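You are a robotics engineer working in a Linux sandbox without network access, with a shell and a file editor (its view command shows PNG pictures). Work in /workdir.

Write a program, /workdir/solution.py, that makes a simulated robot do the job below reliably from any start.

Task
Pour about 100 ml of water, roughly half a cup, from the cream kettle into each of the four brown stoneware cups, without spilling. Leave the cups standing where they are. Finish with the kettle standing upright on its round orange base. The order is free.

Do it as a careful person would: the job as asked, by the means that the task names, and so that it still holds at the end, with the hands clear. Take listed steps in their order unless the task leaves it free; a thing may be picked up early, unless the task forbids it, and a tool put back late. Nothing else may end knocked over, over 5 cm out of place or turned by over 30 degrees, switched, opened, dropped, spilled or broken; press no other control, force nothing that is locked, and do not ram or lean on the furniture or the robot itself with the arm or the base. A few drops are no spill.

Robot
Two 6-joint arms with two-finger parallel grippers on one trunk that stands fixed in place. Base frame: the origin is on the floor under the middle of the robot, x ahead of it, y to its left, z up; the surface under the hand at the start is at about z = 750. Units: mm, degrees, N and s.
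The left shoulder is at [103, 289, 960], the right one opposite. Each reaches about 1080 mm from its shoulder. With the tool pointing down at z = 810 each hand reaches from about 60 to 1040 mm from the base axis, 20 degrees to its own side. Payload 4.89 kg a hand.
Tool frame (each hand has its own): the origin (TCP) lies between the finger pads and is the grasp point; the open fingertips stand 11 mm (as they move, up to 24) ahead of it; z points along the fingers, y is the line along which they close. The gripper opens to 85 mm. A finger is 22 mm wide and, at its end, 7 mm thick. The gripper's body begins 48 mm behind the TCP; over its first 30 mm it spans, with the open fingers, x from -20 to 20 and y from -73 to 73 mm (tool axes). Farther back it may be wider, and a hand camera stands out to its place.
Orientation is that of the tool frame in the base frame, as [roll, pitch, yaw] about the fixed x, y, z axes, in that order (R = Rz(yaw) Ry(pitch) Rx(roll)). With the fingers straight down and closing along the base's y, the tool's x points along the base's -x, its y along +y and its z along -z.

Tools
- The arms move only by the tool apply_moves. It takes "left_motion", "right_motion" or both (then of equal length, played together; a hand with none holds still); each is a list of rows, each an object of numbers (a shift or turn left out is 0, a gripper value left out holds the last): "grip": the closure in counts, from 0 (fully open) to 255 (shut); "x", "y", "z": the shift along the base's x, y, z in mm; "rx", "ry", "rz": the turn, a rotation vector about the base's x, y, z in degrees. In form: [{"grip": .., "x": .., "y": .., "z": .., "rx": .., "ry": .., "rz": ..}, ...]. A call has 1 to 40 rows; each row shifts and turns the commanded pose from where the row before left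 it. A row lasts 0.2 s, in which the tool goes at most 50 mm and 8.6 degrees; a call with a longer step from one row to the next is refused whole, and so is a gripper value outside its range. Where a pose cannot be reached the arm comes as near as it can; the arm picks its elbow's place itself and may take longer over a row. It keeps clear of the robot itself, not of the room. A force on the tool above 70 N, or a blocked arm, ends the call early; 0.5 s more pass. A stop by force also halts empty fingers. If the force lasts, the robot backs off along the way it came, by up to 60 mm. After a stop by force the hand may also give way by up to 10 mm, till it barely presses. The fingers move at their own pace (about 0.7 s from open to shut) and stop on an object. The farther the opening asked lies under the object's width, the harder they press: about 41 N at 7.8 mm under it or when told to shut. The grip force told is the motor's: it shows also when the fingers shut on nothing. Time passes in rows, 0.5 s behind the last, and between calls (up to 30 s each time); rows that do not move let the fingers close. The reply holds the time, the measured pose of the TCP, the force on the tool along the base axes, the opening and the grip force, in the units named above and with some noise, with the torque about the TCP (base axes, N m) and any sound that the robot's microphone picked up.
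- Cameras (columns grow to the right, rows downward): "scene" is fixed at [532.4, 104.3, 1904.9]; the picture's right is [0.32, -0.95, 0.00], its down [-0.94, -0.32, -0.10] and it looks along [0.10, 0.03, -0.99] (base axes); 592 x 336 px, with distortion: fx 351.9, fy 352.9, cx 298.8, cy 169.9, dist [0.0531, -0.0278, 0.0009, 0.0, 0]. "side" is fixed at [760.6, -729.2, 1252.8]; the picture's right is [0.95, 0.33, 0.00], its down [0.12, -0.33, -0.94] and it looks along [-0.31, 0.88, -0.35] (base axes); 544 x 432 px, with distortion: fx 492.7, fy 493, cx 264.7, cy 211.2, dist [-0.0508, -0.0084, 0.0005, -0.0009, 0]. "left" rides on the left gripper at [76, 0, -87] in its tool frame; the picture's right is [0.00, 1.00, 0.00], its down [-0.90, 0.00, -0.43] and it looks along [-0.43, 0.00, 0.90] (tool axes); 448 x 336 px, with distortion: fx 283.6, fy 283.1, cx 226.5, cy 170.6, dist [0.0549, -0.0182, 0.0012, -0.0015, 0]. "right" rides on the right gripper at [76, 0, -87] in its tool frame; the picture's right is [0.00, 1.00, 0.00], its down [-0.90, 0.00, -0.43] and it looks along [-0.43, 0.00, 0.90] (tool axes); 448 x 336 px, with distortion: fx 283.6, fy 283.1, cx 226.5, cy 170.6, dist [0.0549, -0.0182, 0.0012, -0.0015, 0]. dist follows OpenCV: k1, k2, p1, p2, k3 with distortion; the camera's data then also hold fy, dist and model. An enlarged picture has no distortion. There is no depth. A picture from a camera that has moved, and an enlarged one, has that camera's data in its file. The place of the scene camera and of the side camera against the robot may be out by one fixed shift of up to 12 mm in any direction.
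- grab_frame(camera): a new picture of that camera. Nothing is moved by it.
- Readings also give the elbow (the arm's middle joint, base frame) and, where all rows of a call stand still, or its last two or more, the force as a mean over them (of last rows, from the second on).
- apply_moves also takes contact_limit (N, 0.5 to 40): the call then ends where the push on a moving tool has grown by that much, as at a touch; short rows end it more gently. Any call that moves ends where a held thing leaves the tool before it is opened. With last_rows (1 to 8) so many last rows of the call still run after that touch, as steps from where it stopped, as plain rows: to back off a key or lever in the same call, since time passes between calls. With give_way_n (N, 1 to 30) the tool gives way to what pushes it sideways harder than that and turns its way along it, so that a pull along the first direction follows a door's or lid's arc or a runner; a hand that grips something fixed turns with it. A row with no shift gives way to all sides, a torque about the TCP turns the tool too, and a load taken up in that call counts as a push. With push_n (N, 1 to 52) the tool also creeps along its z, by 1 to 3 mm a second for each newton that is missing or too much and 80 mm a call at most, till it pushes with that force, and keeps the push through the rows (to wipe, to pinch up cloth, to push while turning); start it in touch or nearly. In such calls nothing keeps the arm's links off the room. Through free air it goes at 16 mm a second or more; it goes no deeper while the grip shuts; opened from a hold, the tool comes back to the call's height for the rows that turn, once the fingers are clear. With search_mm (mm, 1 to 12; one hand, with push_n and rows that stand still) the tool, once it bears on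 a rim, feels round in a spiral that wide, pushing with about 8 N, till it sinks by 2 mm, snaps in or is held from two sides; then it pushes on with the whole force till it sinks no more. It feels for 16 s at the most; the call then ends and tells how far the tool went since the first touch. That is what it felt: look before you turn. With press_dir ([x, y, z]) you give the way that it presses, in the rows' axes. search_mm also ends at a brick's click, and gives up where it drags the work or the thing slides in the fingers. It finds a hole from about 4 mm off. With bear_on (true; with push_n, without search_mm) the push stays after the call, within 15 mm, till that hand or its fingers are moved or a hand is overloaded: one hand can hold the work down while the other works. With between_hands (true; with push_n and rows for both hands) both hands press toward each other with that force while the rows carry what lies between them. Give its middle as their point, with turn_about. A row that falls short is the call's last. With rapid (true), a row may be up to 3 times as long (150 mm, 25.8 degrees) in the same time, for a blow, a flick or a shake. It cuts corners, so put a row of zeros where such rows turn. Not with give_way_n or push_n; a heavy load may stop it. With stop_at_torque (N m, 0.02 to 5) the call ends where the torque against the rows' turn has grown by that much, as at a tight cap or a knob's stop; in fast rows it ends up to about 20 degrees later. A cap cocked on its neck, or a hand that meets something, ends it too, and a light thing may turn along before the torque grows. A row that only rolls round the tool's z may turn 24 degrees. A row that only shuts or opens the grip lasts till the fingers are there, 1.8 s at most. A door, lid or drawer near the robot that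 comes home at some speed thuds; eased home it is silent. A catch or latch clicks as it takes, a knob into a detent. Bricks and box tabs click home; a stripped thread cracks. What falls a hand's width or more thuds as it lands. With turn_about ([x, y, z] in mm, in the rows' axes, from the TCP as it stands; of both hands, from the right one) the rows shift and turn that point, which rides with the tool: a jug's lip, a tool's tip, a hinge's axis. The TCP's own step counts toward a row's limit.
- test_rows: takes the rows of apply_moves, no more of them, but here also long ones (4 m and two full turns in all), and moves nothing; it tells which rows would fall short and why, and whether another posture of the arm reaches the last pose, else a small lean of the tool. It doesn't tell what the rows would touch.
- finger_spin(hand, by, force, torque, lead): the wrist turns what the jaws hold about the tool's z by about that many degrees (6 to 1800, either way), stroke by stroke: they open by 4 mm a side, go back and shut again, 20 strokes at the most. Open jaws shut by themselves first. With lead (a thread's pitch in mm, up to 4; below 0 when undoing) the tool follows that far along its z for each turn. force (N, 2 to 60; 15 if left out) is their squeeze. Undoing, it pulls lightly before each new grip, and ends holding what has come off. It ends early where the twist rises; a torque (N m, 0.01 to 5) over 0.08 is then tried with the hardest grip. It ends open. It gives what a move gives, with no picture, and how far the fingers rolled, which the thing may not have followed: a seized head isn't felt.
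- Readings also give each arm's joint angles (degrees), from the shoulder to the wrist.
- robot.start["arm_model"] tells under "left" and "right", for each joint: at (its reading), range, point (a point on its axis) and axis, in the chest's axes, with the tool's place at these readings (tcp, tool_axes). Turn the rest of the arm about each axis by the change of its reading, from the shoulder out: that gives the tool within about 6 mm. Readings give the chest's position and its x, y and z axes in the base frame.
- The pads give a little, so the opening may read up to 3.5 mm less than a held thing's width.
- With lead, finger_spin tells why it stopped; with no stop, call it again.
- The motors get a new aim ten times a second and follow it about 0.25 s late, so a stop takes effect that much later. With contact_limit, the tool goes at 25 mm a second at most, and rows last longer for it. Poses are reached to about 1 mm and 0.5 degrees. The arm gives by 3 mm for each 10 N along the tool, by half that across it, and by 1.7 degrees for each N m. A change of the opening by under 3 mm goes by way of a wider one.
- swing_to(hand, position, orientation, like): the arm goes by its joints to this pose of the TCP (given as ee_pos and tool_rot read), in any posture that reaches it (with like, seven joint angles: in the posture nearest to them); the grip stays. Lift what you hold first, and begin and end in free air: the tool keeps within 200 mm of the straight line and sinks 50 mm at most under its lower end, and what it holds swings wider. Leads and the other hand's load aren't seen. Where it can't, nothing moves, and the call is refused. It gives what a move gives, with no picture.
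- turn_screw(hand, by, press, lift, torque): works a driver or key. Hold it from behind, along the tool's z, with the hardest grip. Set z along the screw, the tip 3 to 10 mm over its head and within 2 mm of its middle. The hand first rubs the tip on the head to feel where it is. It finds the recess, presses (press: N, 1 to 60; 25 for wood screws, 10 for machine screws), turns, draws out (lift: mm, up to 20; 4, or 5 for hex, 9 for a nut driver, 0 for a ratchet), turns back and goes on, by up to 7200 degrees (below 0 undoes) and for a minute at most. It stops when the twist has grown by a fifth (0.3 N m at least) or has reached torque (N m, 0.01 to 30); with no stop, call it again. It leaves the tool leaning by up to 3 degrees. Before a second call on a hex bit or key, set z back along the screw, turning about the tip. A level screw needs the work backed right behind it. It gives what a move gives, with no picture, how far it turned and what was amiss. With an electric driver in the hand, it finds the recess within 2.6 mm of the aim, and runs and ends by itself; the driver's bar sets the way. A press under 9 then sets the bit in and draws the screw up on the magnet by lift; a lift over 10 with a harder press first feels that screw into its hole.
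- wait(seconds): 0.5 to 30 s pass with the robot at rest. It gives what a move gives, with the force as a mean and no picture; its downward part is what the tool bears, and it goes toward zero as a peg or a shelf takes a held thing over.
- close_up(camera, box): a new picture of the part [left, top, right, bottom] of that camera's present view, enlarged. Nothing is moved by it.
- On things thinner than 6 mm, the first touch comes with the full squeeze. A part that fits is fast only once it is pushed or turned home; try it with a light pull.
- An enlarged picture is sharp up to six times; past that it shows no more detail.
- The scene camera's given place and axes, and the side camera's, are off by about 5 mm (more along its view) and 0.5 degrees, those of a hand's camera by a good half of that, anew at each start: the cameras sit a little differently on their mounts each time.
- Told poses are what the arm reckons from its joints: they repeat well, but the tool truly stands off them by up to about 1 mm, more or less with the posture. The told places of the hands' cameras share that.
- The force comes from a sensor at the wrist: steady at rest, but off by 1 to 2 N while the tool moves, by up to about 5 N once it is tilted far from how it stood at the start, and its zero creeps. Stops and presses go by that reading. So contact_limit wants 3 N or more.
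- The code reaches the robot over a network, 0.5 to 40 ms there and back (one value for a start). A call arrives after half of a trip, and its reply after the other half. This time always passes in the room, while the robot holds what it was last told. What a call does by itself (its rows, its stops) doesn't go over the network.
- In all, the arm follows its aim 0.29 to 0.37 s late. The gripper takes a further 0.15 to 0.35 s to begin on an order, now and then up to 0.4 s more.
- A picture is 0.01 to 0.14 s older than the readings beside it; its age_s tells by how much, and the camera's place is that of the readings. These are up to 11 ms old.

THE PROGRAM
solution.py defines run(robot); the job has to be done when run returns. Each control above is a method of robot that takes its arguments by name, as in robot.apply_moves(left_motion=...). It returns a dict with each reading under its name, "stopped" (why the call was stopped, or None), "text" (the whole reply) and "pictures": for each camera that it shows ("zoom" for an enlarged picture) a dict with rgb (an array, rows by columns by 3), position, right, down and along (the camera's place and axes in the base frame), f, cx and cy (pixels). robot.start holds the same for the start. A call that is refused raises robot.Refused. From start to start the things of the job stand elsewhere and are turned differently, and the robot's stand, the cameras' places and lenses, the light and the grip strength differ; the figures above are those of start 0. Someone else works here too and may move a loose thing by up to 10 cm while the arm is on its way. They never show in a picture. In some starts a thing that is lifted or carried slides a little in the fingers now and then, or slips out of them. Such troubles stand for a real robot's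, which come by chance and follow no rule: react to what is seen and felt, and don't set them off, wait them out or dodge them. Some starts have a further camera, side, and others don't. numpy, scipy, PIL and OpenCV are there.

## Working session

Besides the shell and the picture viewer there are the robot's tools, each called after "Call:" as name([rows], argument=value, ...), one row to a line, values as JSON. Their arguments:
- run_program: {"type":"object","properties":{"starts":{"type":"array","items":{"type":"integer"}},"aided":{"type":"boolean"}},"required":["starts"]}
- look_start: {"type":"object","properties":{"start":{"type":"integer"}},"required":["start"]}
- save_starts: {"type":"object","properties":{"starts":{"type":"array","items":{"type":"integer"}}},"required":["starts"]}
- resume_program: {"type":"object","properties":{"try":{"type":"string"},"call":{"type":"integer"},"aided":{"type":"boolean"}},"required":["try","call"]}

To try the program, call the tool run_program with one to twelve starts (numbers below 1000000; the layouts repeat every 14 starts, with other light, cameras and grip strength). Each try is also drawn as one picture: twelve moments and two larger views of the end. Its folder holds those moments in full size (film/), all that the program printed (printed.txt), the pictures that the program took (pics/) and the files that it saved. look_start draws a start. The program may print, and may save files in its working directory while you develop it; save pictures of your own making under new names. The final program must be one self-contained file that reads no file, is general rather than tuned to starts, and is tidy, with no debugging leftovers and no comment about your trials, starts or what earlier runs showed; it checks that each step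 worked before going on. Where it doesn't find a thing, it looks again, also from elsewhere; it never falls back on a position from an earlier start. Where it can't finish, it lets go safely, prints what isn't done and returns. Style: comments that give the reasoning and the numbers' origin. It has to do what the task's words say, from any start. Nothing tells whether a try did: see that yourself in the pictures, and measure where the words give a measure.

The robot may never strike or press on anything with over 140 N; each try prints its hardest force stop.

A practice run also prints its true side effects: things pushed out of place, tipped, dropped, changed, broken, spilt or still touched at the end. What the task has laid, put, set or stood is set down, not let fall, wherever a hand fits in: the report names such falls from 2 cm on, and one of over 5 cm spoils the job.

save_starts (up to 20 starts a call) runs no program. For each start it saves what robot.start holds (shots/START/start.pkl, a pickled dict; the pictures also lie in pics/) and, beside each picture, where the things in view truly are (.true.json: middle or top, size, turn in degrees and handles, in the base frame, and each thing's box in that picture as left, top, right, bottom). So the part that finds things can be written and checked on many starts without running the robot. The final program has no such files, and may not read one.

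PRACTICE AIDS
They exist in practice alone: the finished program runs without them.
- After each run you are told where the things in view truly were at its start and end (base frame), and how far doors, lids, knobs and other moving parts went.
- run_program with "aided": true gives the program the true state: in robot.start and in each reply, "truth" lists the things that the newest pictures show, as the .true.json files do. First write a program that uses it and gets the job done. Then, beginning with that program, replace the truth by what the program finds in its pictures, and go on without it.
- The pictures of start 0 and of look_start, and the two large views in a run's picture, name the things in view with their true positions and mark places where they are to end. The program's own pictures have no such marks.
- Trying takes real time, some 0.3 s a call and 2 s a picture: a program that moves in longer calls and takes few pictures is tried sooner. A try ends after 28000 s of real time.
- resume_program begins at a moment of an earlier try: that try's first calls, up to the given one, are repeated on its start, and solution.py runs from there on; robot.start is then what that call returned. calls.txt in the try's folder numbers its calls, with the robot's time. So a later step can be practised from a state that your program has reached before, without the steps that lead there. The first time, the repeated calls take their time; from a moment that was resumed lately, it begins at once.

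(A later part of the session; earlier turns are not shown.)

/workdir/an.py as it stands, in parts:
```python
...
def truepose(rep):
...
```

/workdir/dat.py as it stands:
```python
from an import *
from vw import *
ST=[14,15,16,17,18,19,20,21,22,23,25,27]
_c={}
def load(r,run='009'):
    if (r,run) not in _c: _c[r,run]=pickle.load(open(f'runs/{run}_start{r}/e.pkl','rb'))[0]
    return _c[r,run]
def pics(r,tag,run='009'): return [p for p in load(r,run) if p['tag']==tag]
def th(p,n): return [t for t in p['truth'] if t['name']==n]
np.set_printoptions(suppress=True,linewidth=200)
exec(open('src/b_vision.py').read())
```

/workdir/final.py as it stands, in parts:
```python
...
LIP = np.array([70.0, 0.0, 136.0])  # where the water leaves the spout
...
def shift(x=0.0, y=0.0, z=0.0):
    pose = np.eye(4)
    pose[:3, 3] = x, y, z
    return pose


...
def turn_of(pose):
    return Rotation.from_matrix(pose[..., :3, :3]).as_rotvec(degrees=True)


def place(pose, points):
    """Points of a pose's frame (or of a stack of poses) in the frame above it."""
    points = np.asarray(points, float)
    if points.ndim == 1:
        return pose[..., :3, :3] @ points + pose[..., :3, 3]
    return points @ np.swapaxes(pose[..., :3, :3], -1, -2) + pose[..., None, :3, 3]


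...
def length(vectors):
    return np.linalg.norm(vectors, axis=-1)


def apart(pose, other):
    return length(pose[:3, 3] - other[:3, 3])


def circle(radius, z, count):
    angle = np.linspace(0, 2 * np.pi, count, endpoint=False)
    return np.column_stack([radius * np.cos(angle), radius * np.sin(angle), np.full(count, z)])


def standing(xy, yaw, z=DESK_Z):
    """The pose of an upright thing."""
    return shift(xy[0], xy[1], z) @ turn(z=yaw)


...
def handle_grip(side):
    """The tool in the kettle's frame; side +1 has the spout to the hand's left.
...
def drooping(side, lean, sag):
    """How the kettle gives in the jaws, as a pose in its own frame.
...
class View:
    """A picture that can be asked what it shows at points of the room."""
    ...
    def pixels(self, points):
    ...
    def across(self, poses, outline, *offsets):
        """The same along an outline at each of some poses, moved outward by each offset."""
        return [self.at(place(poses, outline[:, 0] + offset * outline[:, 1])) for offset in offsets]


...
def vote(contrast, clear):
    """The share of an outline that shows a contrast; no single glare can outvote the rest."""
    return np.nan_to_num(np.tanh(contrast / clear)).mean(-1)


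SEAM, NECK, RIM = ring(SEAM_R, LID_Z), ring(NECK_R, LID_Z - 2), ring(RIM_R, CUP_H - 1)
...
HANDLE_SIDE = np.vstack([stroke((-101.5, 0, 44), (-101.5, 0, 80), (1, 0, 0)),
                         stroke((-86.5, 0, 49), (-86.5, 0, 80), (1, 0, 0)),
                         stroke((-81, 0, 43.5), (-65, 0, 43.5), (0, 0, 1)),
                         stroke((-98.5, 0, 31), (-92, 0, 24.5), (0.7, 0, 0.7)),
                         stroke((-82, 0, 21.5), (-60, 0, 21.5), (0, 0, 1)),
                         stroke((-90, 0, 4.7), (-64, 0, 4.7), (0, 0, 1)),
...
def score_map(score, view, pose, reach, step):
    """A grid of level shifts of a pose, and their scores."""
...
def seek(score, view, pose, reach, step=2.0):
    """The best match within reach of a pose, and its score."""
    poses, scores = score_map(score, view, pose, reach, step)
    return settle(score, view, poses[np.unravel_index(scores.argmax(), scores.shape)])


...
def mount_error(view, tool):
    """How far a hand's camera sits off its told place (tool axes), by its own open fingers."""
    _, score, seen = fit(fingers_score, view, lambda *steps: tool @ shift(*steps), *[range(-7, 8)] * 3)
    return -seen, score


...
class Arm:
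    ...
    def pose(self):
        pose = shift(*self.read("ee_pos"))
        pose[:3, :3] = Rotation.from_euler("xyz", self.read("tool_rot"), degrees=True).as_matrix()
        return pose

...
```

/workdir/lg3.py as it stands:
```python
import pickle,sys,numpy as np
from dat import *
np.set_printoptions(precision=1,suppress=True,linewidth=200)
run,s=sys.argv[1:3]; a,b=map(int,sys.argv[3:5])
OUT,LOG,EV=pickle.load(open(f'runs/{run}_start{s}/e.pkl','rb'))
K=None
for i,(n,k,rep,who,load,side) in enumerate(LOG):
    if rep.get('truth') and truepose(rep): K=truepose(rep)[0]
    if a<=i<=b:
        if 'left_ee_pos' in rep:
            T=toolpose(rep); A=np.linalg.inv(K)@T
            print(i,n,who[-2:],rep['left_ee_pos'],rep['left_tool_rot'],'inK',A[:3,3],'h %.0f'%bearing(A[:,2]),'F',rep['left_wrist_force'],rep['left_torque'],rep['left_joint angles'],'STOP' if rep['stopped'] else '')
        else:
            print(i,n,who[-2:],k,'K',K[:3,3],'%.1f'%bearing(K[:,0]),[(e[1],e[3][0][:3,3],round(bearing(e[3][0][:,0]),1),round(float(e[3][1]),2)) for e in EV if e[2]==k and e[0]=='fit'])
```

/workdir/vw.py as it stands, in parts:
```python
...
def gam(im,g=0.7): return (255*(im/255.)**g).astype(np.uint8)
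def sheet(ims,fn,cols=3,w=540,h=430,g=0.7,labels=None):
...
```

```bash
cd /workdir && cat > v3.py <<'E'
from dat import *
np.set_printoptions(precision=1)
ims=[];lab=[]
for r in (24,26,14,22,20,17):
    OUT,LOG,EV=pickle.load(open(f'runs/010_start{r}/e.pkl','rb'))
    out=[]
    for k,p in enumerate(OUT):
        if p['tag']=='look_past_kettle':
            e=[e for e in EV if e[2]==k and e[0]=='fit'][0]; pose,sc=e[3][:2]
            T=[np.array(t['centre'][:2]) for t in p['truth'] if t['name'] in('stoneware cup','kettle base') and 'centre' in t]
            d=min(length(t-pose[:2,3]) for t in T); out.append('%.2f/%.0f'%(sc,d))
            if sc<0.6: ims.append(p['rgb']); lab.append(f'{r} {k} {sc:.2f} {d:.0f}')
    print(r,*out)
sheet(ims,'/tmp/a.png',cols=4,w=400,h=400,g=.8,labels=lab)
E
python v3.py
```

```text
24 0.81/4 0.82/3 0.82/4 0.82/4 0.83/4 0.79/3 0.80/4 0.78/1 0.84/3 0.83/4 0.79/4
26 0.57/1 0.57/2 0.54/2 0.49/2 0.81/3 0.80/3 0.74/0 0.76/1 0.81/0 0.80/0 0.78/0 0.79/0 0.79/0 0.78/3
14 0.81/1 0.85/1 0.81/1 0.81/1 0.82/0 0.81/1 0.76/1 0.86/3 0.86/3 0.78/3
22 0.58/2 0.56/3 0.60/2 0.76/2 0.80/0 0.81/1 0.79/1 0.80/1 0.82/2 0.80/1 0.82/1 0.82/2 0.78/1
20 0.51/1 0.56/2 0.54/0 0.50/0 0.53/1 0.50/0 0.82/4 0.79/1 0.79/1 0.79/1 0.76/1 0.76/1 0.68/1 0.73/1 0.76/1
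17 0.71/2 0.60/2 0.59/1 0.65/1 0.67/1 0.82/0 0.82/0 0.73/1 0.80/1 0.80/1 0.79/2
```

View /tmp/a.png

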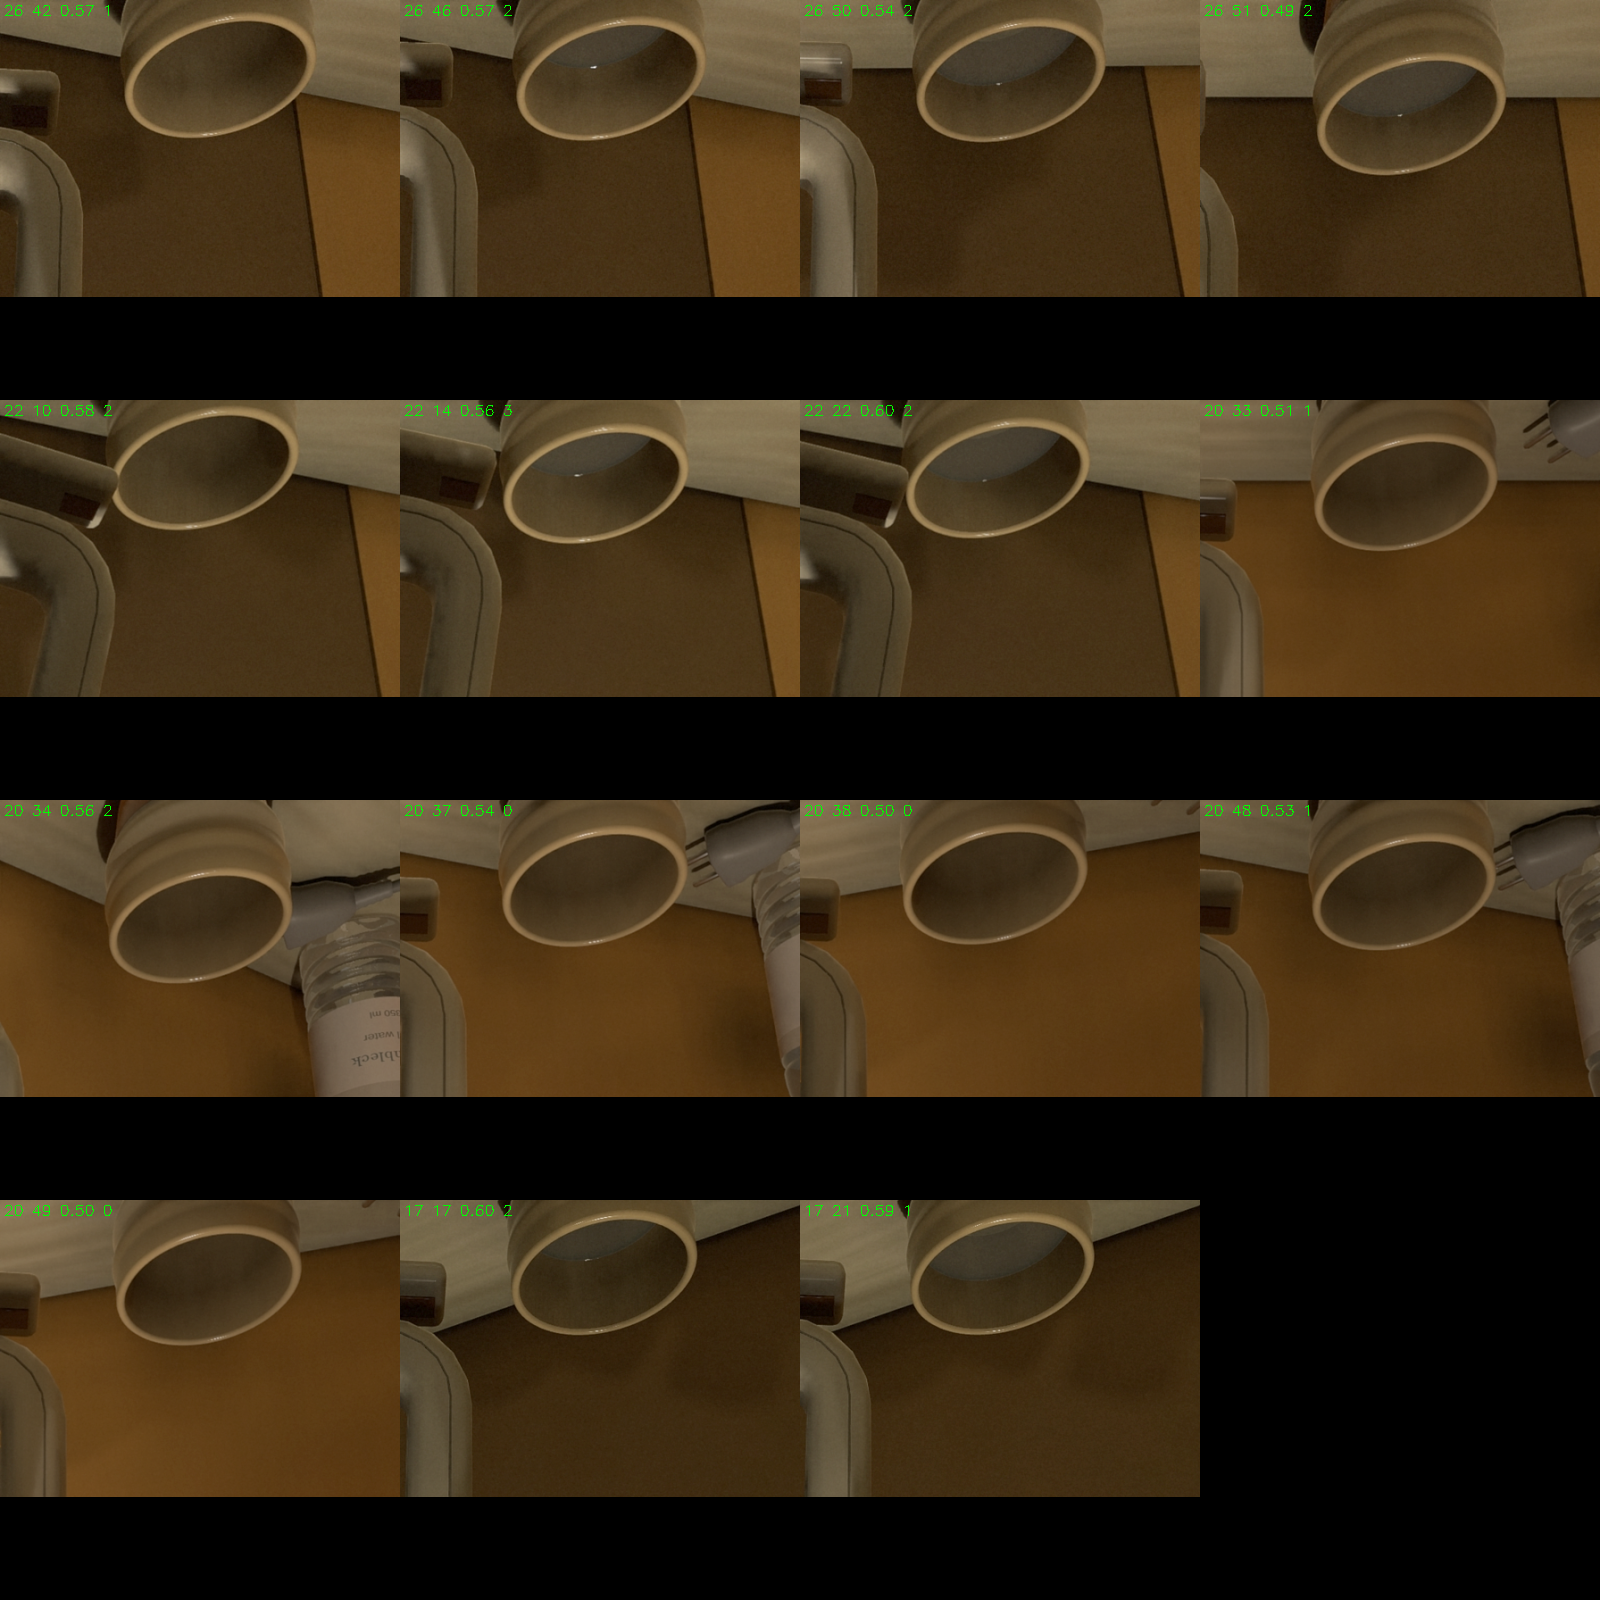

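```bash
cd /workdir && cat > v4.py <<'E'
from dat import *
np.set_printoptions(precision=2)
def r1(v,P):
    i,r,o=(l[...,0] for l in v.across(P,RIM,-3.5,0,3.5)); return vote(r-np.maximum(i,o),.15)
def r2(v,P):
    i,r,o=v.across(P,RIM,-3.5,0,3.5); return vote(np.minimum((r-i)[...,0],length(r-o)),.2)
def r3(v,P):
    i,r,o=v.across(P,RIM,-3.5,0,3.5); return vote((r-i)[...,0],.2)
F=dict(cup=cup_score,r1=r1,r2=r2,r3=r3); R={k:[] for k in F}
def test(v,c):
    for k,f in F.items():
        p,s=seek(f,v,c,24); P,S=score_map(f,v,c,110,3); far=length(P[...,:2,3]-p[:2,3])>8
        R[k].append((s,S[far].max(),apart(p,c)))
for r in (24,26,14,22,20,17):
    OUT,LOG,EV=pickle.load(open(f'runs/010_start{r}/e.pkl','rb'))
    for k,p in enumerate(OUT):
        if p['tag']=='look_past_kettle':
            e=[e for e in EV if e[2]==k and e[0]=='fit'][0]
            if e[1]=='cup_score':
                c=min((standing(t['centre'],0) for t in th(p,'stoneware cup')),key=lambda c:apart(c,e[3][0]))
                test(View(p,p['tool'][:3,:3]@p['err']),c)
for r in ST:
    f=pics(r,'fingers')[0]; err=mount_error(View(f,0),f['tool'])[0]
    for p in pics(r,'c_0')+pics(r,'c_w'): test(View(p,p['tool'][:3,:3]@err),standing(p['at'],0))
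for k,r in R.items():
    r=np.array(r); print(k,len(r),np.sort(r[:,0])[:6],np.sort(r[:,1])[-6:],np.sort(r[:,2])[-4:])
E
python v4.py; python lg3.py 010 26 148 172;  python lg3.py 010 17 112 122
```

```text
cup 158 [0.45 0.45 0.49 0.5  0.5  0.5 ] [0.44 0.44 0.51 0.52 0.64 0.64] [4.26 4.28 4.51 4.6 ]
r1 158 [0.37 0.38 0.43 0.47 0.47 0.48] [0.17 0.31 0.32 0.35 0.4  0.41] [3.04 3.18 3.25 3.29]
r2 158 [0.78 0.79 0.8  0.82 0.83 0.85] [0.41 0.43 0.48 0.81 0.9  0.9 ] [4.12 4.6  4.81 5.  ]
r3 158 [0.85 0.87 0.99 0.99 0.99 0.99] [0.55 0.55 0.55 0.84 1.   1.  ] [3.72 3.72 3.76 4.  ]
148 apply_moves ['fill', 'pour'] [839.9, 296.2, 1046.7] [129.4, 44.3, 133.6] inK [-94.9 -17.6 113.6] h 89 F [-1.3, -1.5, -12.7] [0.71, -0.07, 0.1] [4.1, 32.8, 0.0, 96.4, 191.1, 105.9, -30.0] 
149 grab_frame ['hold', 'lean'] 63 K [848.  282.9 898.5] -95.2 [('handle_score', array([846.8, 280.8, 899.6]), np.float64(-96.2), 0.79)]
150 apply_moves ['put_aside', 'set_down'] [610.8, 288.6, 983.6] [179.3, 61.6, 149.1] inK [-95.3 -17.9 113.7] h 88 F [-1.7, -2.0, -11.8] [1.18, -0.43, 0.26] [-17.5, 14.3, 0.0, 139.3, 204.9, 49.5, -27.9] 
151 grab_frame ['set_down', 'lean'] 64 K [581.  200.8 866.5] -119.7 [('handle_score', array([581.1, 198.4, 874.4]), np.float64(-120.4), 0.71)]
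152 apply_moves ['put_aside', 'set_down'] [616.0, 285.9, 979.7] [179.7, 57.0, 149.6] inK [-95.4 -18.  113.6] h 88 F [-2.1, -1.8, -11.9] [1.15, -0.53, 0.27] [-15.7, 12.1, 0.0, 137.2, 196.4, 53.0, -29.4] 
153 apply_moves ['put_aside', 'set_down'] [616.5, 285.7, 866.2] [-177.5, 57.5, 151.8] inK [-94.8 -17.6 114.5] h 89 F [-2.0, -3.7, -9.6] [1.04, -0.44, 0.31] [-16.2, 34.1, 0.0, 138.3, 219.2, 51.7, -28.6] STOP
154 apply_moves ['put_aside', 'set_down'] [617.0, 286.8, 979.8] [177.9, 56.5, 148.3] inK [-95.  -17.7 114.7] h 89 F [-1.6, -2.0, -11.9] [1.19, -0.49, 0.25] [-15.3, 11.9, 0.0, 137.1, 196.2, 54.2, -29.8] 
155 wait ['recover'] [617.0, 286.8, 979.7] [177.9, 56.5, 148.3] inK [-95.  -17.7 114.6] h 89 F [-1.6, -2.2, -11.9] [1.21, -0.5, 0.28] [-15.3, 11.9, 0.0, 137.1, 196.2, 54.2, -29.8] 
156 apply_moves ['recover'] [617.0, 286.7, 979.7] [177.9, 56.5, 148.3] inK [-94.9 -17.6 114.6] h 89 F [-2.1, -2.2, -12.2] [1.19, -0.56, 0.3] [-15.3, 11.9, 0.0, 137.1, 196.2, 54.2, -29.8] 
157 wait ['recover'] [617.0, 286.7, 979.7] [177.9, 56.5, 148.3] inK [-94.9 -17.6 114.6] h 89 F [-2.0, -1.8, -12.6] [1.14, -0.6, 0.26] [-15.3, 11.9, 0.0, 137.1, 196.2, 54.2, -29.8] 
158 apply_moves ['tour', 'rest'] [617.0, 286.8, 979.7] [177.9, 56.5, 148.3] inK [-95.  -17.7 114.6] h 89 F [-2.0, -2.2, -12.0] [1.21, -0.54, 0.3] [-15.3, 11.9, 0.0, 137.1, 196.2, 54.2, -29.8] 
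159 apply_moves ['tour', 'rest'] [284.5, 273.0, 979.8] [177.0, 56.3, -62.3] inK [-96.1 -21.2 116. ] h 84 F [0.6, 1.2, -11.3] [-0.84, 0.73, 0.13] [27.2, 4.6, 0.0, 114.5, 67.2, 115.8, 159.2] 
160 close_up ['tour', 'look_at_desk'] 65 K [349.6 327.6 853.8] 34.3 []
161 close_up ['tour', 'look_at_desk'] 66 K [349.5 327.6 853.9] 34.3 []
162 close_up ['tour', 'look_at_desk'] 67 K [349.7 327.6 854. ] 34.2 []
163 close_up ['tour', 'look_at_desk'] 68 K [349.7 327.5 854. ] 34.2 []
164 close_up ['tour', 'look_at_desk'] 69 K [349.8 327.6 854. ] 34.3 []
165 close_up ['tour', 'look_at_desk'] 70 K [349.9 327.5 854.3] 34.2 []
166 close_up ['tour', 'look_at_desk'] 71 K [350.1 327.5 854.4] 34.2 [('corner_score', array([1052.2,  650. ,  750. ]), np.float64(0.0), 0.94), ('base_score', array([868.2, 555. , 750. ]), np.float64(2.0), 0.94), ('cup_score', array([979.8, 140.2, 750. ]), np.float64(-3.0), 0.89), ('cup_score', array([834.2, 130. , 750. ]), np.float64(-3.0), 0.84), ('cup_score', array([729.8, 209.8, 750. ]), np.float64(-0.5), 0.8), ('cup_score', array([499. ,  88.5, 750. ]), np.float64(3.5), 0.74)]
167 grab_frame ['hold', 'lean'] 72 K [349.9 327.2 854.3] 34.2 [('handle_score', array([359.2, 324.9, 862.5]), np.float64(30.2), 0.73)]
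168 apply_moves ['put_aside', 'set_down'] [508.6, 255.7, 983.3] [177.4, 61.6, -61.8] inK [-95.2 -21.6 115.2] h 88 F [0.0, 0.9, -11.5] [-0.84, 0.7, 0.02] [20.0, 31.4, 0.0, 79.8, 56.0, 123.4, 157.7] 
169 grab_frame ['set_down', 'lean'] 73 K [574.8 310.6 859.2] 30.4 [('handle_score', array([578.1, 318.2, 869.5]), np.float64(30.5), 0.59)]
170 apply_moves ['put_aside', 'set_down'] [507.3, 257.9, 982.4] [177.7, 60.0, -61.5] inK [-95.  -21.5 115.2] h 88 F [0.4, 0.9, -11.7] [-0.79, 0.75, 0.05] [19.7, 30.2, 0.0, 81.3, 58.1, 123.1, 156.6] 
171 apply_moves ['put_aside', 'set_down'] [507.5, 256.2, 866.4] [-178.5, 61.3, -58.3] inK [-94.6 -21.  116.3] h 90 F [-1.0, 2.0, -6.1] [-0.78, 0.54, 0.1] [20.3, 38.4, 0.0, 87.4, 71.2, 124.0, 159.1] STOP
172 apply_moves ['set_down', 'withdraw'] [507.3, 256.4, 865.8] [-179.4, 61.2, -59.0] inK [-94.8 -20.3 115.8] h 90 F [0.7, 0.7, 0.9] [-0.13, -0.08, 0.09] [20.2, 38.4, 0.0, 87.4, 71.3, 123.8, 158.7] 
112 close_up ['tour', 'look_at_desk'] 46 K [877.8 195.8 750.3] -30.8 []
113 close_up ['tour', 'look_at_desk'] 47 K [877.8 195.8 750.3] -30.8 []
114 close_up ['tour', 'look_at_desk'] 48 K [877.8 195.8 750.3] -30.8 [('corner_score', array([997. , 652.2, 750. ]), np.float64(0.0), 0.95), ('base_score', array([811.2, 556.8, 750. ]), np.float64(2.7), 0.93), ('lid_score', array([880., 193., 750.]), np.float64(3.5), 0.93), ('kettle_score', array([880., 193., 750.]), np.float64(-31.5), 0.95), ('cup_score', array([911.8, -12. , 750. ]), np.float64(0.8), 0.83), ('cup_score', array([652. , 257.2, 750. ]), np.float64(1.5), 0.75), ('cup_score', array([884. , 351.5, 750. ]), np.float64(-0.2), 0.74), ('cup_score', array([477. , 261.5, 750. ]), np.float64(2.7), 0.75)]
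115 apply_moves ['hold', 'take'] [360.5, 329.4, 1089.4] [179.8, -0.2, -179.9] inK [-512.3 -150.4  339.7] h 168 F [0.3, 0.3, -0.2] [-0.03, 0.04, 0.0] [-8.3, -29.2, 0.0, 119.1, 89.8, 90.2, -8.2] 
116 apply_moves ['take', 'look_down_on_kettle'] [860.8, 189.0, 1006.5] [179.6, 14.5, -122.0] inK [-11.4 -14.3 256.5] h 90 F [-0.2, 0.5, 0.2] [-0.08, -0.03, -0.02] [10.8, 48.5, 0.0, 42.9, 96.3, 103.7, 68.3] 
117 grab_frame ['take', 'look_down_on_kettle'] 49 K [877.9 195.7 750. ] -30.7 [('lid_score', array([877., 195., 750.]), np.float64(-30.8), 0.78), ('kettle_score', array([876.8, 194.8, 750. ]), np.float64(151.0), 0.75)]
118 wait ['recover'] [860.7, 189.1, 1006.8] [179.6, 14.6, -121.5] inK [-11.5 -14.3 256.8] h 91 F [0.0, 0.1, -0.3] [-0.01, 0.0, -0.01] [10.8, 48.5, 0.0, 42.8, 96.1, 103.8, 68.8] 
119 wait ['recover'] [860.7, 189.1, 1006.8] [179.6, 14.6, -121.5] inK [-11.5 -14.3 256.8] h 91 F [-0.3, 0.2, -0.1] [-0.02, -0.06, -0.01] [10.8, 48.5, 0.0, 42.8, 96.1, 103.8, 68.8] 
120 apply_moves ['tour', 'rest'] [860.7, 189.1, 1006.8] [179.6, 14.6, -121.5] inK [-11.5 -14.3 256.8] h 91 F [0.1, 0.4, 0.1] [-0.06, 0.02, -0.02] [10.8, 48.5, 0.0, 42.8, 96.1, 103.8, 68.8] 
121 apply_moves ['tour', 'rest'] [360.4, 329.6, 1089.2] [179.9, -0.4, 180.0] inK [-512.5 -150.3  339.5] h -165 F [-0.1, 0.1, -0.7] [0.01, 0.01, -0.01] [-8.4, -29.1, 0.0, 119.0, 89.6, 90.2, -8.3] 
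122 close_up ['tour', 'look_at_desk'] 50 K [877.8 195.8 750.3] -30.8 []
```

```bash
cd /workdir && cat > v5.py <<'E'
from dat import *
import sys
np.set_printoptions(precision=1)
run=sys.argv[1]
for r in sys.argv[2:]:
    OUT,LOG,EV=pickle.load(open(f'runs/{run}_start{r}/e.pkl','rb')); print('==',r)
    for k,p in enumerate(OUT):
        if p['tag']=='lean' and p['cam']=='left':
            e=[e for e in EV if e[2]==k and e[0]=='fit'][0]; pose,sc,val=e[3]; K,n=truepose(p); s=p['side']
            D=np.linalg.inv(p['tool']@np.linalg.inv(handle_grip(s)))@K
            print(k,s,'fit',val,'%.2f'%sc,'true rot',turn_of(D)*(s,1,s),'slide',(place(D,(-94,0,106))-(-94,0,106))*(1,s,1),'tilt %.0f'%np.degrees(np.arccos(K[2,2])),'liperr',(np.linalg.inv(K)@[*place(pose,LIP),1])[:3]-LIP)
E
python v5.py 010 26 14
```

```text
== 26
41 -1 fit [-0.8  0.2] 0.87 true rot [0.3 1.7 1.1] slide [ 0.6 -0.7  0.4] tilt 2 liperr [-1.5  1.3  3.8]
44 -1 fit [-0.5  0.2] 0.85 true rot [0.4 1.3 0.7] slide [ 0.8 -0.9  0.3] tilt 31 liperr [-1.4  0.1  2.8]
45 -1 fit [3.2 0. ] 0.81 true rot [2.3 1.1 0.2] slide [ 0.7 -2.8 -2.3] tilt 27 liperr [-1.4 -1.6  5.1]
48 -1 fit [5.5 1. ] 0.76 true rot [ 6.   1.5 -0. ] slide [ 0.6 -5.8 -5.6] tilt 37 liperr [-0.9 -5.5  3.5]
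49 -1 fit [7.  0.2] 0.81 true rot [ 6.   1.3 -0.2] slide [ 0.9 -5.7 -5.5] tilt 33 liperr [-1.4 -1.7  3.4]
59 -1 fit [ 7.  -1.2] 0.62 true rot [6.7 2.2 1.5] slide [ 0.8 -5.5 -6. ] tilt 3 liperr [-3.2  5.6 11.4]
62 -1 fit [11.5  0.8] 0.75 true rot [11.7  1.4 -0.6] slide [  0.6 -10.1 -10.9] tilt 39 liperr [-0.9 -3.6  2.1]
63 -1 fit [11.8  0.2] 0.79 true rot [11.6  1.3 -0.7] slide [  0.5  -9.7 -11. ] tilt 35 liperr [-1.  -1.9  3.2]
64 -1 fit [7.  0.2] 0.71 true rot [11.8  1.8 -0.4] slide [  0.9 -10.  -11.2] tilt 2 liperr [ -2.  -10.9   9.3]
72 -1 fit [12.2  0. ] 0.73 true rot [12.7  3.8 -3.9] slide [ -0.  -12.1 -13.8] tilt 8 liperr [ -2.7 -14.1  11.8]
73 -1 fit [10.5  0. ] 0.59 true rot [15.5  3.7  0.3] slide [  0.5 -12.4 -14.7] tilt 6 liperr [-3.1 -7.8 14.8]
76 -1 fit [-1.2 -2.5] 0.74 true rot [0.  1.6 0.7] slide [ 0.8 -2.8  0.2] tilt 3 liperr [-3.4  3.7 11.3]
79 -1 fit [3.5 0. ] 0.77 true rot [ 2.3  1.  -0.2] slide [ 1.1 -4.3 -3.2] tilt 39 liperr [-1.7 -3.8  5.2]
80 -1 fit [7.  0.5] 0.83 true rot [ 6.5  1.1 -0.4] slide [ 1.  -7.  -7.3] tilt 36 liperr [-1.4 -4.4  3.9]
82 -1 fit [7.2 0.2] 0.78 true rot [ 6.4  1.1 -0.3] slide [ 0.6 -7.2 -7.5] tilt 7 liperr [-1.2 -3.5  4.7]
85 -1 fit [ 9.  -0.2] 0.88 true rot [ 8.8  0.7 -0.1] slide [ 0.4 -9.3 -9.7] tilt 46 liperr [-0.9 -2.4  4.9]
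86 -1 fit [ 9.2 -0.2] 0.78 true rot [ 8.7  0.9 -0.1] slide [ 0.8 -9.2 -9.7] tilt 42 liperr [-1.5 -1.9  5.2]
87 -1 fit [12.2  0.2] 0.68 true rot [12.1  1.4 -0.5] slide [  0.8 -11.  -12.6] tilt 4 liperr [-1.4 -2.4  4.5]
90 -1 fit [0.5 0. ] 0.83 true rot [-0.2  1.1  1. ] slide [ 0.9 -0.3  0.1] tilt 3 liperr [-1.5  2.8  2.9]
92 -1 fit [1. 0.] 0.88 true rot [0.1 0.8 1.2] slide [ 0.7 -0.6  0. ] tilt 47 liperr [-1.2  3.3  2.4]
93 -1 fit [1. 0.] 0.92 true rot [-0.1  0.7  1. ] slide [ 0.7 -0.5 -0.1] tilt 43 liperr [-1.1  2.9  2. ]
95 -1 fit [ 1.2 -0.5] 0.91 true rot [0.1 1.  1. ] slide [ 0.8 -0.4  0.2] tilt 3 liperr [-1.7  3.9  4. ]
98 -1 fit [ 1.8 -1. ] 0.81 true rot [0.2 0.7 1.3] slide [ 0.5 -0.9 -0. ] tilt 54 liperr [-1.6  5.6  5. ]
99 -1 fit [4.2 0. ] 0.84 true rot [3.1 0.6 0.1] slide [ 0.4 -2.7 -3. ] tilt 50 liperr [-0.7 -0.3  3.1]
102 -1 fit [ 6.  -1.5] 0.74 true rot [3.2 0.6 0.2] slide [ 0.6 -2.9 -3.1] tilt 61 liperr [-1.8  5.9  5.4]
103 -1 fit [ 5. -1.] 0.76 true rot [3.3 0.6 0.1] slide [ 0.6 -3.  -3. ] tilt 58 liperr [-1.6  2.6  5.2]
105 -1 fit [ 7.8 -1.5] 0.81 true rot [5.1 0.8 0.2] slide [ 1.2 -4.4 -5.3] tilt 6 liperr [-2.6  6.4  6.2]
106 -1 fit [ 0.5 -0.8] 0.75 true rot [5.4 1.1 0.4] slide [ 0.6 -4.8 -4.8] tilt 4 liperr [-1.8 -5.3  9.7]
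109 -1 fit [ 0.5 -1. ] 0.83 true rot [-0.3  1.2 -0.2] slide [ 0.8 -2.7 -0.6] tilt 2 liperr [-2.1 -0.5  7. ]
111 -1 fit [-0.8 -1. ] 0.68 true rot [-0.   1.6  0.2] slide [ 1.1 -2.7 -1.2] tilt 2 liperr [-2.7 -0.2  8.4]
== 14
13 -1 fit [-0.2  0.8] 0.87 true rot [0.1 1.6 0.1] slide [ 1.3 -1.2  0.2] tilt 2 liperr [-1.8 -2.6  2.2]
16 -1 fit [ 5.2 -0.8] 0.68 true rot [ 4.3  1.1 -0.1] slide [ 1.2 -5.4 -5.2] tilt 31 liperr [-2.3 -1.1  7.5]
17 -1 fit [ 5.  -0.5] 0.64 true rot [ 4.2  1.1 -0.2] slide [ 0.7 -5.7 -5.1] tilt 28 liperr [-1.7 -2.7  7. ]
20 -1 fit [ 5.2 -0.2] 0.72 true rot [ 4.3  1.5 -0.2] slide [ 0.9 -5.5 -5.4] tilt 37 liperr [-2.  -2.6  7.4]
21 -1 fit [ 7.5 -2.2] 0.63 true rot [4.2 1.2 0.1] slide [ 1.2 -5.4 -5.4] tilt 33 liperr [-3.4  6.7  9.7]
22 -1 fit [4.8 0.5] 0.77 true rot [4.3 1.5 0. ] slide [ 1.2 -5.5 -5.2] tilt 4 liperr [-1.9 -4.5  5.5]
25 -1 fit [4.  0.5] 0.78 true rot [2.9 1.3 0.5] slide [ 0.9 -3.  -3.3] tilt 4 liperr [-1.4 -1.1  4.4]
27 -1 fit [ 9.  -0.2] 0.73 true rot [ 8.6  1.6 -0.8] slide [ 1.  -8.7 -9.8] tilt 10 liperr [-2.1 -3.8  7.4]
28 -1 fit [11.8  0.5] 0.71 true rot [11.7  1.5 -0.6] slide [  1.1 -11.8 -13.5] tilt 4 liperr [-1.8 -4.8  5.2]
31 -1 fit [0.2 1.2] 0.87 true rot [0.  1.3 0.6] slide [ 0.9 -0.8 -0.4] tilt 2 liperr [-0.9 -1.8  0.6]
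34 -1 fit [0.2 0.2] 0.80 true rot [0.1 1.3 0.8] slide [ 0.9 -0.8 -0.1] tilt 39 liperr [-1.5  1.   3. ]
35 -1 fit [ 0.8 -0.5] 0.79 true rot [-0.   0.9  0.6] slide [ 0.9 -0.9 -0.5] tilt 35 liperr [-1.7  2.2  4.5]
37 -1 fit [1.2 0. ] 0.85 true rot [0.2 1.1 0.5] slide [ 1.  -1.  -0.7] tilt 2 liperr [-1.6  0.9  3.8]
40 -1 fit [ 1.5 -1.5] 0.81 true rot [0.2 1.  0.4] slide [ 0.9 -0.8 -0.7] tilt 46 liperr [-2.5  4.3  7.7]
41 -1 fit [ 1.2 -1.8] 0.80 true rot [0.4 0.8 0.4] slide [ 0.9 -0.6 -0.8] tilt 42 liperr [-2.5  4.6  8. ]
43 -1 fit [ 0.8 -1.8] 0.77 true rot [0.4 1.  0.6] slide [ 0.6 -0.8 -0.7] tilt 2 liperr [-2.4  4.8  8.6]
46 -1 fit [ 6.2 -2. ] 0.69 true rot [3.9 1.1 0. ] slide [ 1.1 -3.9 -4.2] tilt 54 liperr [-3.1  5.3  9.2]
47 -1 fit [ 7.8 -2.2] 0.66 true rot [7.  0.5 0.2] slide [ 0.7 -6.2 -7.6] tilt 50 liperr [-2.6  4.7 10.1]
48 -1 fit [10.2 -2.2] 0.69 true rot [ 8.9  1.2 -0.3] slide [ 1.  -7.7 -8.9] tilt 3 liperr [-3.2  5.  10.4]
51 -1 fit [ 8.5 -2. ] 0.67 true rot [ 8.   1.5 -0.6] slide [ 0.8 -9.1 -9.3] tilt 8 liperr [-3.1 -0.6 12.3]
52 -1 fit [ 9.5 -1.8] 0.69 true rot [ 7.8  1.3 -0.6] slide [ 0.7 -8.7 -9.2] tilt 1 liperr [-2.5  1.4 10. ]
55 -1 fit [-1.8 -1.2] 0.76 true rot [-0.4  1.1 -0.1] slide [ 0.4 -4.  -0.6] tilt 3 liperr [-1.8 -2.3  7.5]
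57 -1 fit [-2. -2.] 0.77 true rot [-0.4  1.3 -0.2] slide [ 1.  -4.1 -0.1] tilt 3 liperr [-3.1 -1.1  9.6]
59 -1 fit [-2.  -0.2] 0.67 true rot [-0.4  1.3  0.1] slide [ 1.  -4.3 -0.2] tilt 3 liperr [-1.9 -4.4  4.7]
```

```bash
cd /workdir && cat > ld.py <<'E'
from dat import *
import sys
D=[]
for run,r in [('010',r) for r in (24,26,14,22,20,17)]:
    for k,p in enumerate(load(r,run)):
        if p['tag']=='lean' and p['cam']=='left':
            K=truepose(p)[0]; p=dict(p); del p['truth']; D.append((r,k,p,K))
pickle.dump(D,open('ld.pkl','wb')); print(len(D))
E
python ld.py; cat > v6.py <<'E'
from dat import *
D=pickle.load(open('ld.pkl','rb')); ims=[];lab=[]
for r,k,p,K in D:
    if (r,k) in((26,41),(26,64),(26,106),(26,73),(14,21),(14,57)):
        v=View(p,p['tool'][:3,:3]@p['err']); im=cv2.resize(gam(p['rgb'],.6),None,fx=2,fy=2,interpolation=cv2.INTER_CUBIC)
        for u in v.pixels(place(K,HANDLE_SIDE[:,0])): cv2.circle(im,tuple(int(round(x)) for x in u*2+.5),2,(255,0,0),-1)
        ims.append(im); lab.append((r,k))
sheet(ims,'/tmp/a.png',cols=3,w=640,h=480,g=1,labels=lab)
E
python v6.py
```

```text
135
```

View /tmp/a.png

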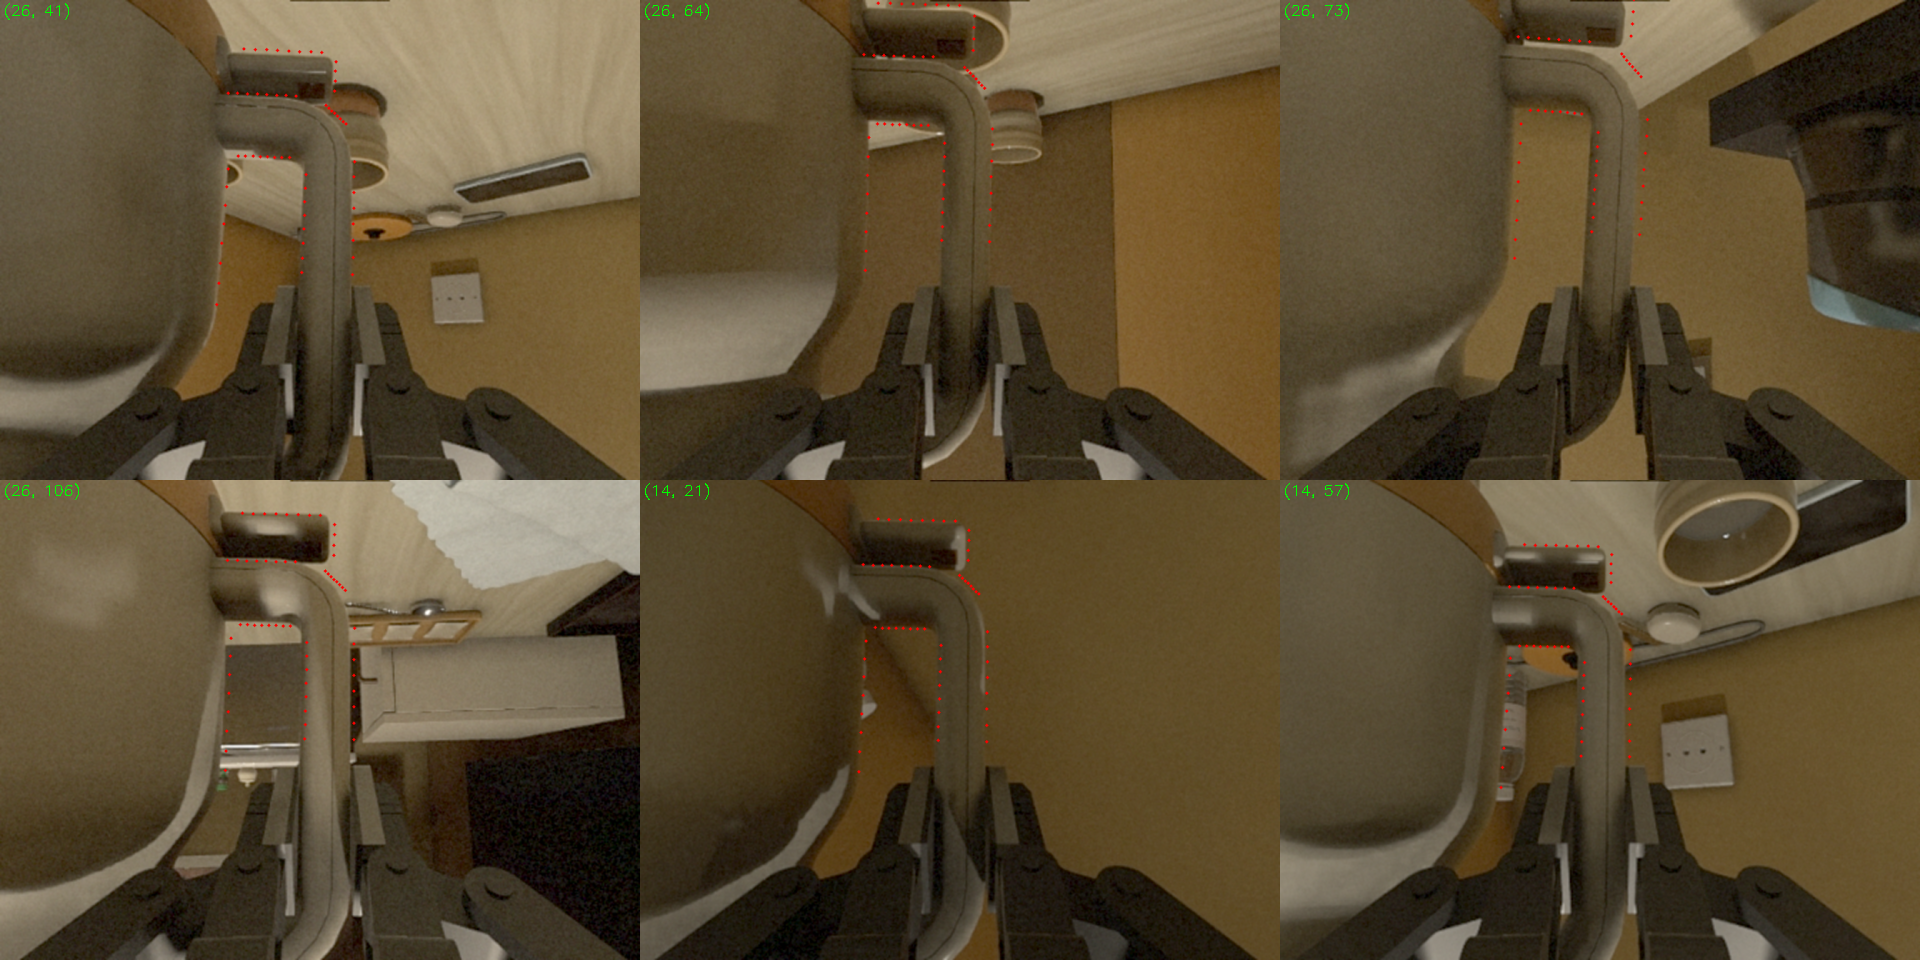

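```bash
cd /workdir && cat > l2.py <<'E'
from dat import *
import time
np.set_printoptions(precision=2)
D=pickle.load(open('ld.pkl','rb'))
def mk(O,d,c,k,mode):
    A=O.copy(); A[:,1]=np.cross(O[:,1],(0,1,0)); up=O[:,1,0]==1
    def f(v,P):
        a,b=v.across(P,O,-d,d); x,y=v.across(P,A,-d,d); a,b=length(a-b)**2,length(x-y)**2
        e=np.nan_to_num(a/(a+k*b+c*c)) if mode==0 else np.nan_to_num((a-k*b)/(a+k*b+c*c))
        return .5*(e[:,up].mean(1)+e[:,~up].mean(1))
    return f
LE=np.arange(-4,19,.5); SA=np.arange(-2,14,1.); DX=np.arange(-2,3.,1)
G=np.array(list(itertools.product(LE,SA,DX)))
M={s:np.array([shift(x)@drooping(s,l,g) for l,g,x in G]) for s in(1,-1)}
O=HANDLE_SIDE
F=dict(old=handle_score,a=mk(O,.8,.05,3,1),b=mk(O,.8,.1,3,1),c=mk(O,.8,.2,3,1),d=mk(O,.5,.1,3,1),e=mk(O,.8,.1,8,0),f=mk(O,1.2,.1,3,1))
R={}
for r,k,p,K in D:
    s=p['side']; v=View(p,p['tool'][:3,:3]@p['err']); K0=p['tool']@np.linalg.inv(handle_grip(s)); t=turn_of(np.linalg.inv(K0)@K)*(s,1,s); P=K0@M[s]
    for n,f in F.items():
        S=f(v,P)
        for nm,m in(('',G[:,2]==0),('+x',G[:,2]>-9)):
            i=np.where(m,S,-9).argmax(); R.setdefault(n+nm,[]).append((G[i,0]-t[0],S[i],S[m&(abs(G[:,0]-t[0])>3.5)].max()-S[m&(abs(G[:,0]-t[0])<=3.5)].max(),r,k))
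for n,r in R.items():
    r=np.array(r); print(n,'mean %.2f sd %.2f'%(r[:,0].mean(),r[:,0].std()),np.sort(r[:,0])[[0,1,2,-3,-2,-1]],'score',np.sort(r[:,1])[:3],'gap',np.sort(r[:,2])[-4:])
E
time python l2.py
```

```text
old mean 0.41 sd 1.46 [-6.37 -4.98 -4.75  3.03  3.28  3.9 ] score [0.58 0.59 0.61] gap [0.   0.01 0.01 0.02]
old+x mean 0.10 sd 1.13 [-4.48 -3.75 -2.64  2.53  2.9   2.96] score [0.64 0.64 0.67] gap [-0.02 -0.01  0.01  0.03]
a mean 0.03 sd 1.49 [-4.73 -4.13 -3.75  2.96  3.03  3.41] score [0.41 0.45 0.46] gap [0.03 0.03 0.05 0.07]
a+x mean -0.22 sd 1.33 [-4.75 -4.73 -4.13  2.45  2.96  3.03] score [0.46 0.48 0.49] gap [0.   0.04 0.05 0.07]
b mean 0.13 sd 1.38 [-4.73 -4.13 -3.75  2.96  3.03  3.41] score [0.39 0.42 0.43] gap [-0.01  0.01  0.05  0.07]
b+x mean -0.17 sd 1.28 [-4.75 -4.48 -4.13  2.45  2.96  3.03] score [0.44 0.46 0.46] gap [-0.    0.04  0.05  0.06]
c mean 0.19 sd 1.28 [-4.13 -3.75 -3.5   2.43  3.03  3.88] score [0.34 0.35 0.36] gap [-0.    0.01  0.05  0.07]
c+x mean -0.12 sd 1.29 [-4.98 -4.75 -4.13  2.45  2.53  2.96] score [0.39 0.39 0.4 ] gap [0.01 0.03 0.05 0.05]
d mean 0.16 sd 1.27 [-4.13 -3.75 -3.5   3.03  3.41  3.88] score [0.33 0.35 0.35] gap [-0.02  0.    0.06  0.09]
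d+x mean -0.20 sd 1.25 [-4.48 -4.13 -3.75  2.45  2.53  2.96] score [0.38 0.38 0.41] gap [0.02 0.04 0.05 0.06]
e mean 0.16 sd 1.39 [-4.98 -4.13 -3.75  2.93  3.03  3.41] score [0.53 0.54 0.57] gap [-0.02  0.    0.03  0.04]
e+x mean -0.11 sd 1.27 [-4.48 -4.13 -3.75  2.38  2.96  3.03] score [0.56 0.57 0.58] gap [0.01 0.02 0.02 0.03]
f mean -0.07 sd 1.49 [-5.98 -4.75 -4.73  2.43  2.45  3.88] score [0.41 0.45 0.46] gap [0.02 0.04 0.06 0.07]
f+x mean -0.26 sd 1.30 [-4.75 -4.73 -3.13  2.53  2.88  2.96] score [0.47 0.51 0.53] gap [-0.01 -0.01  0.    0.01]
real	0m51.696s
user	0m42.694s
sys	0m11.770s
```

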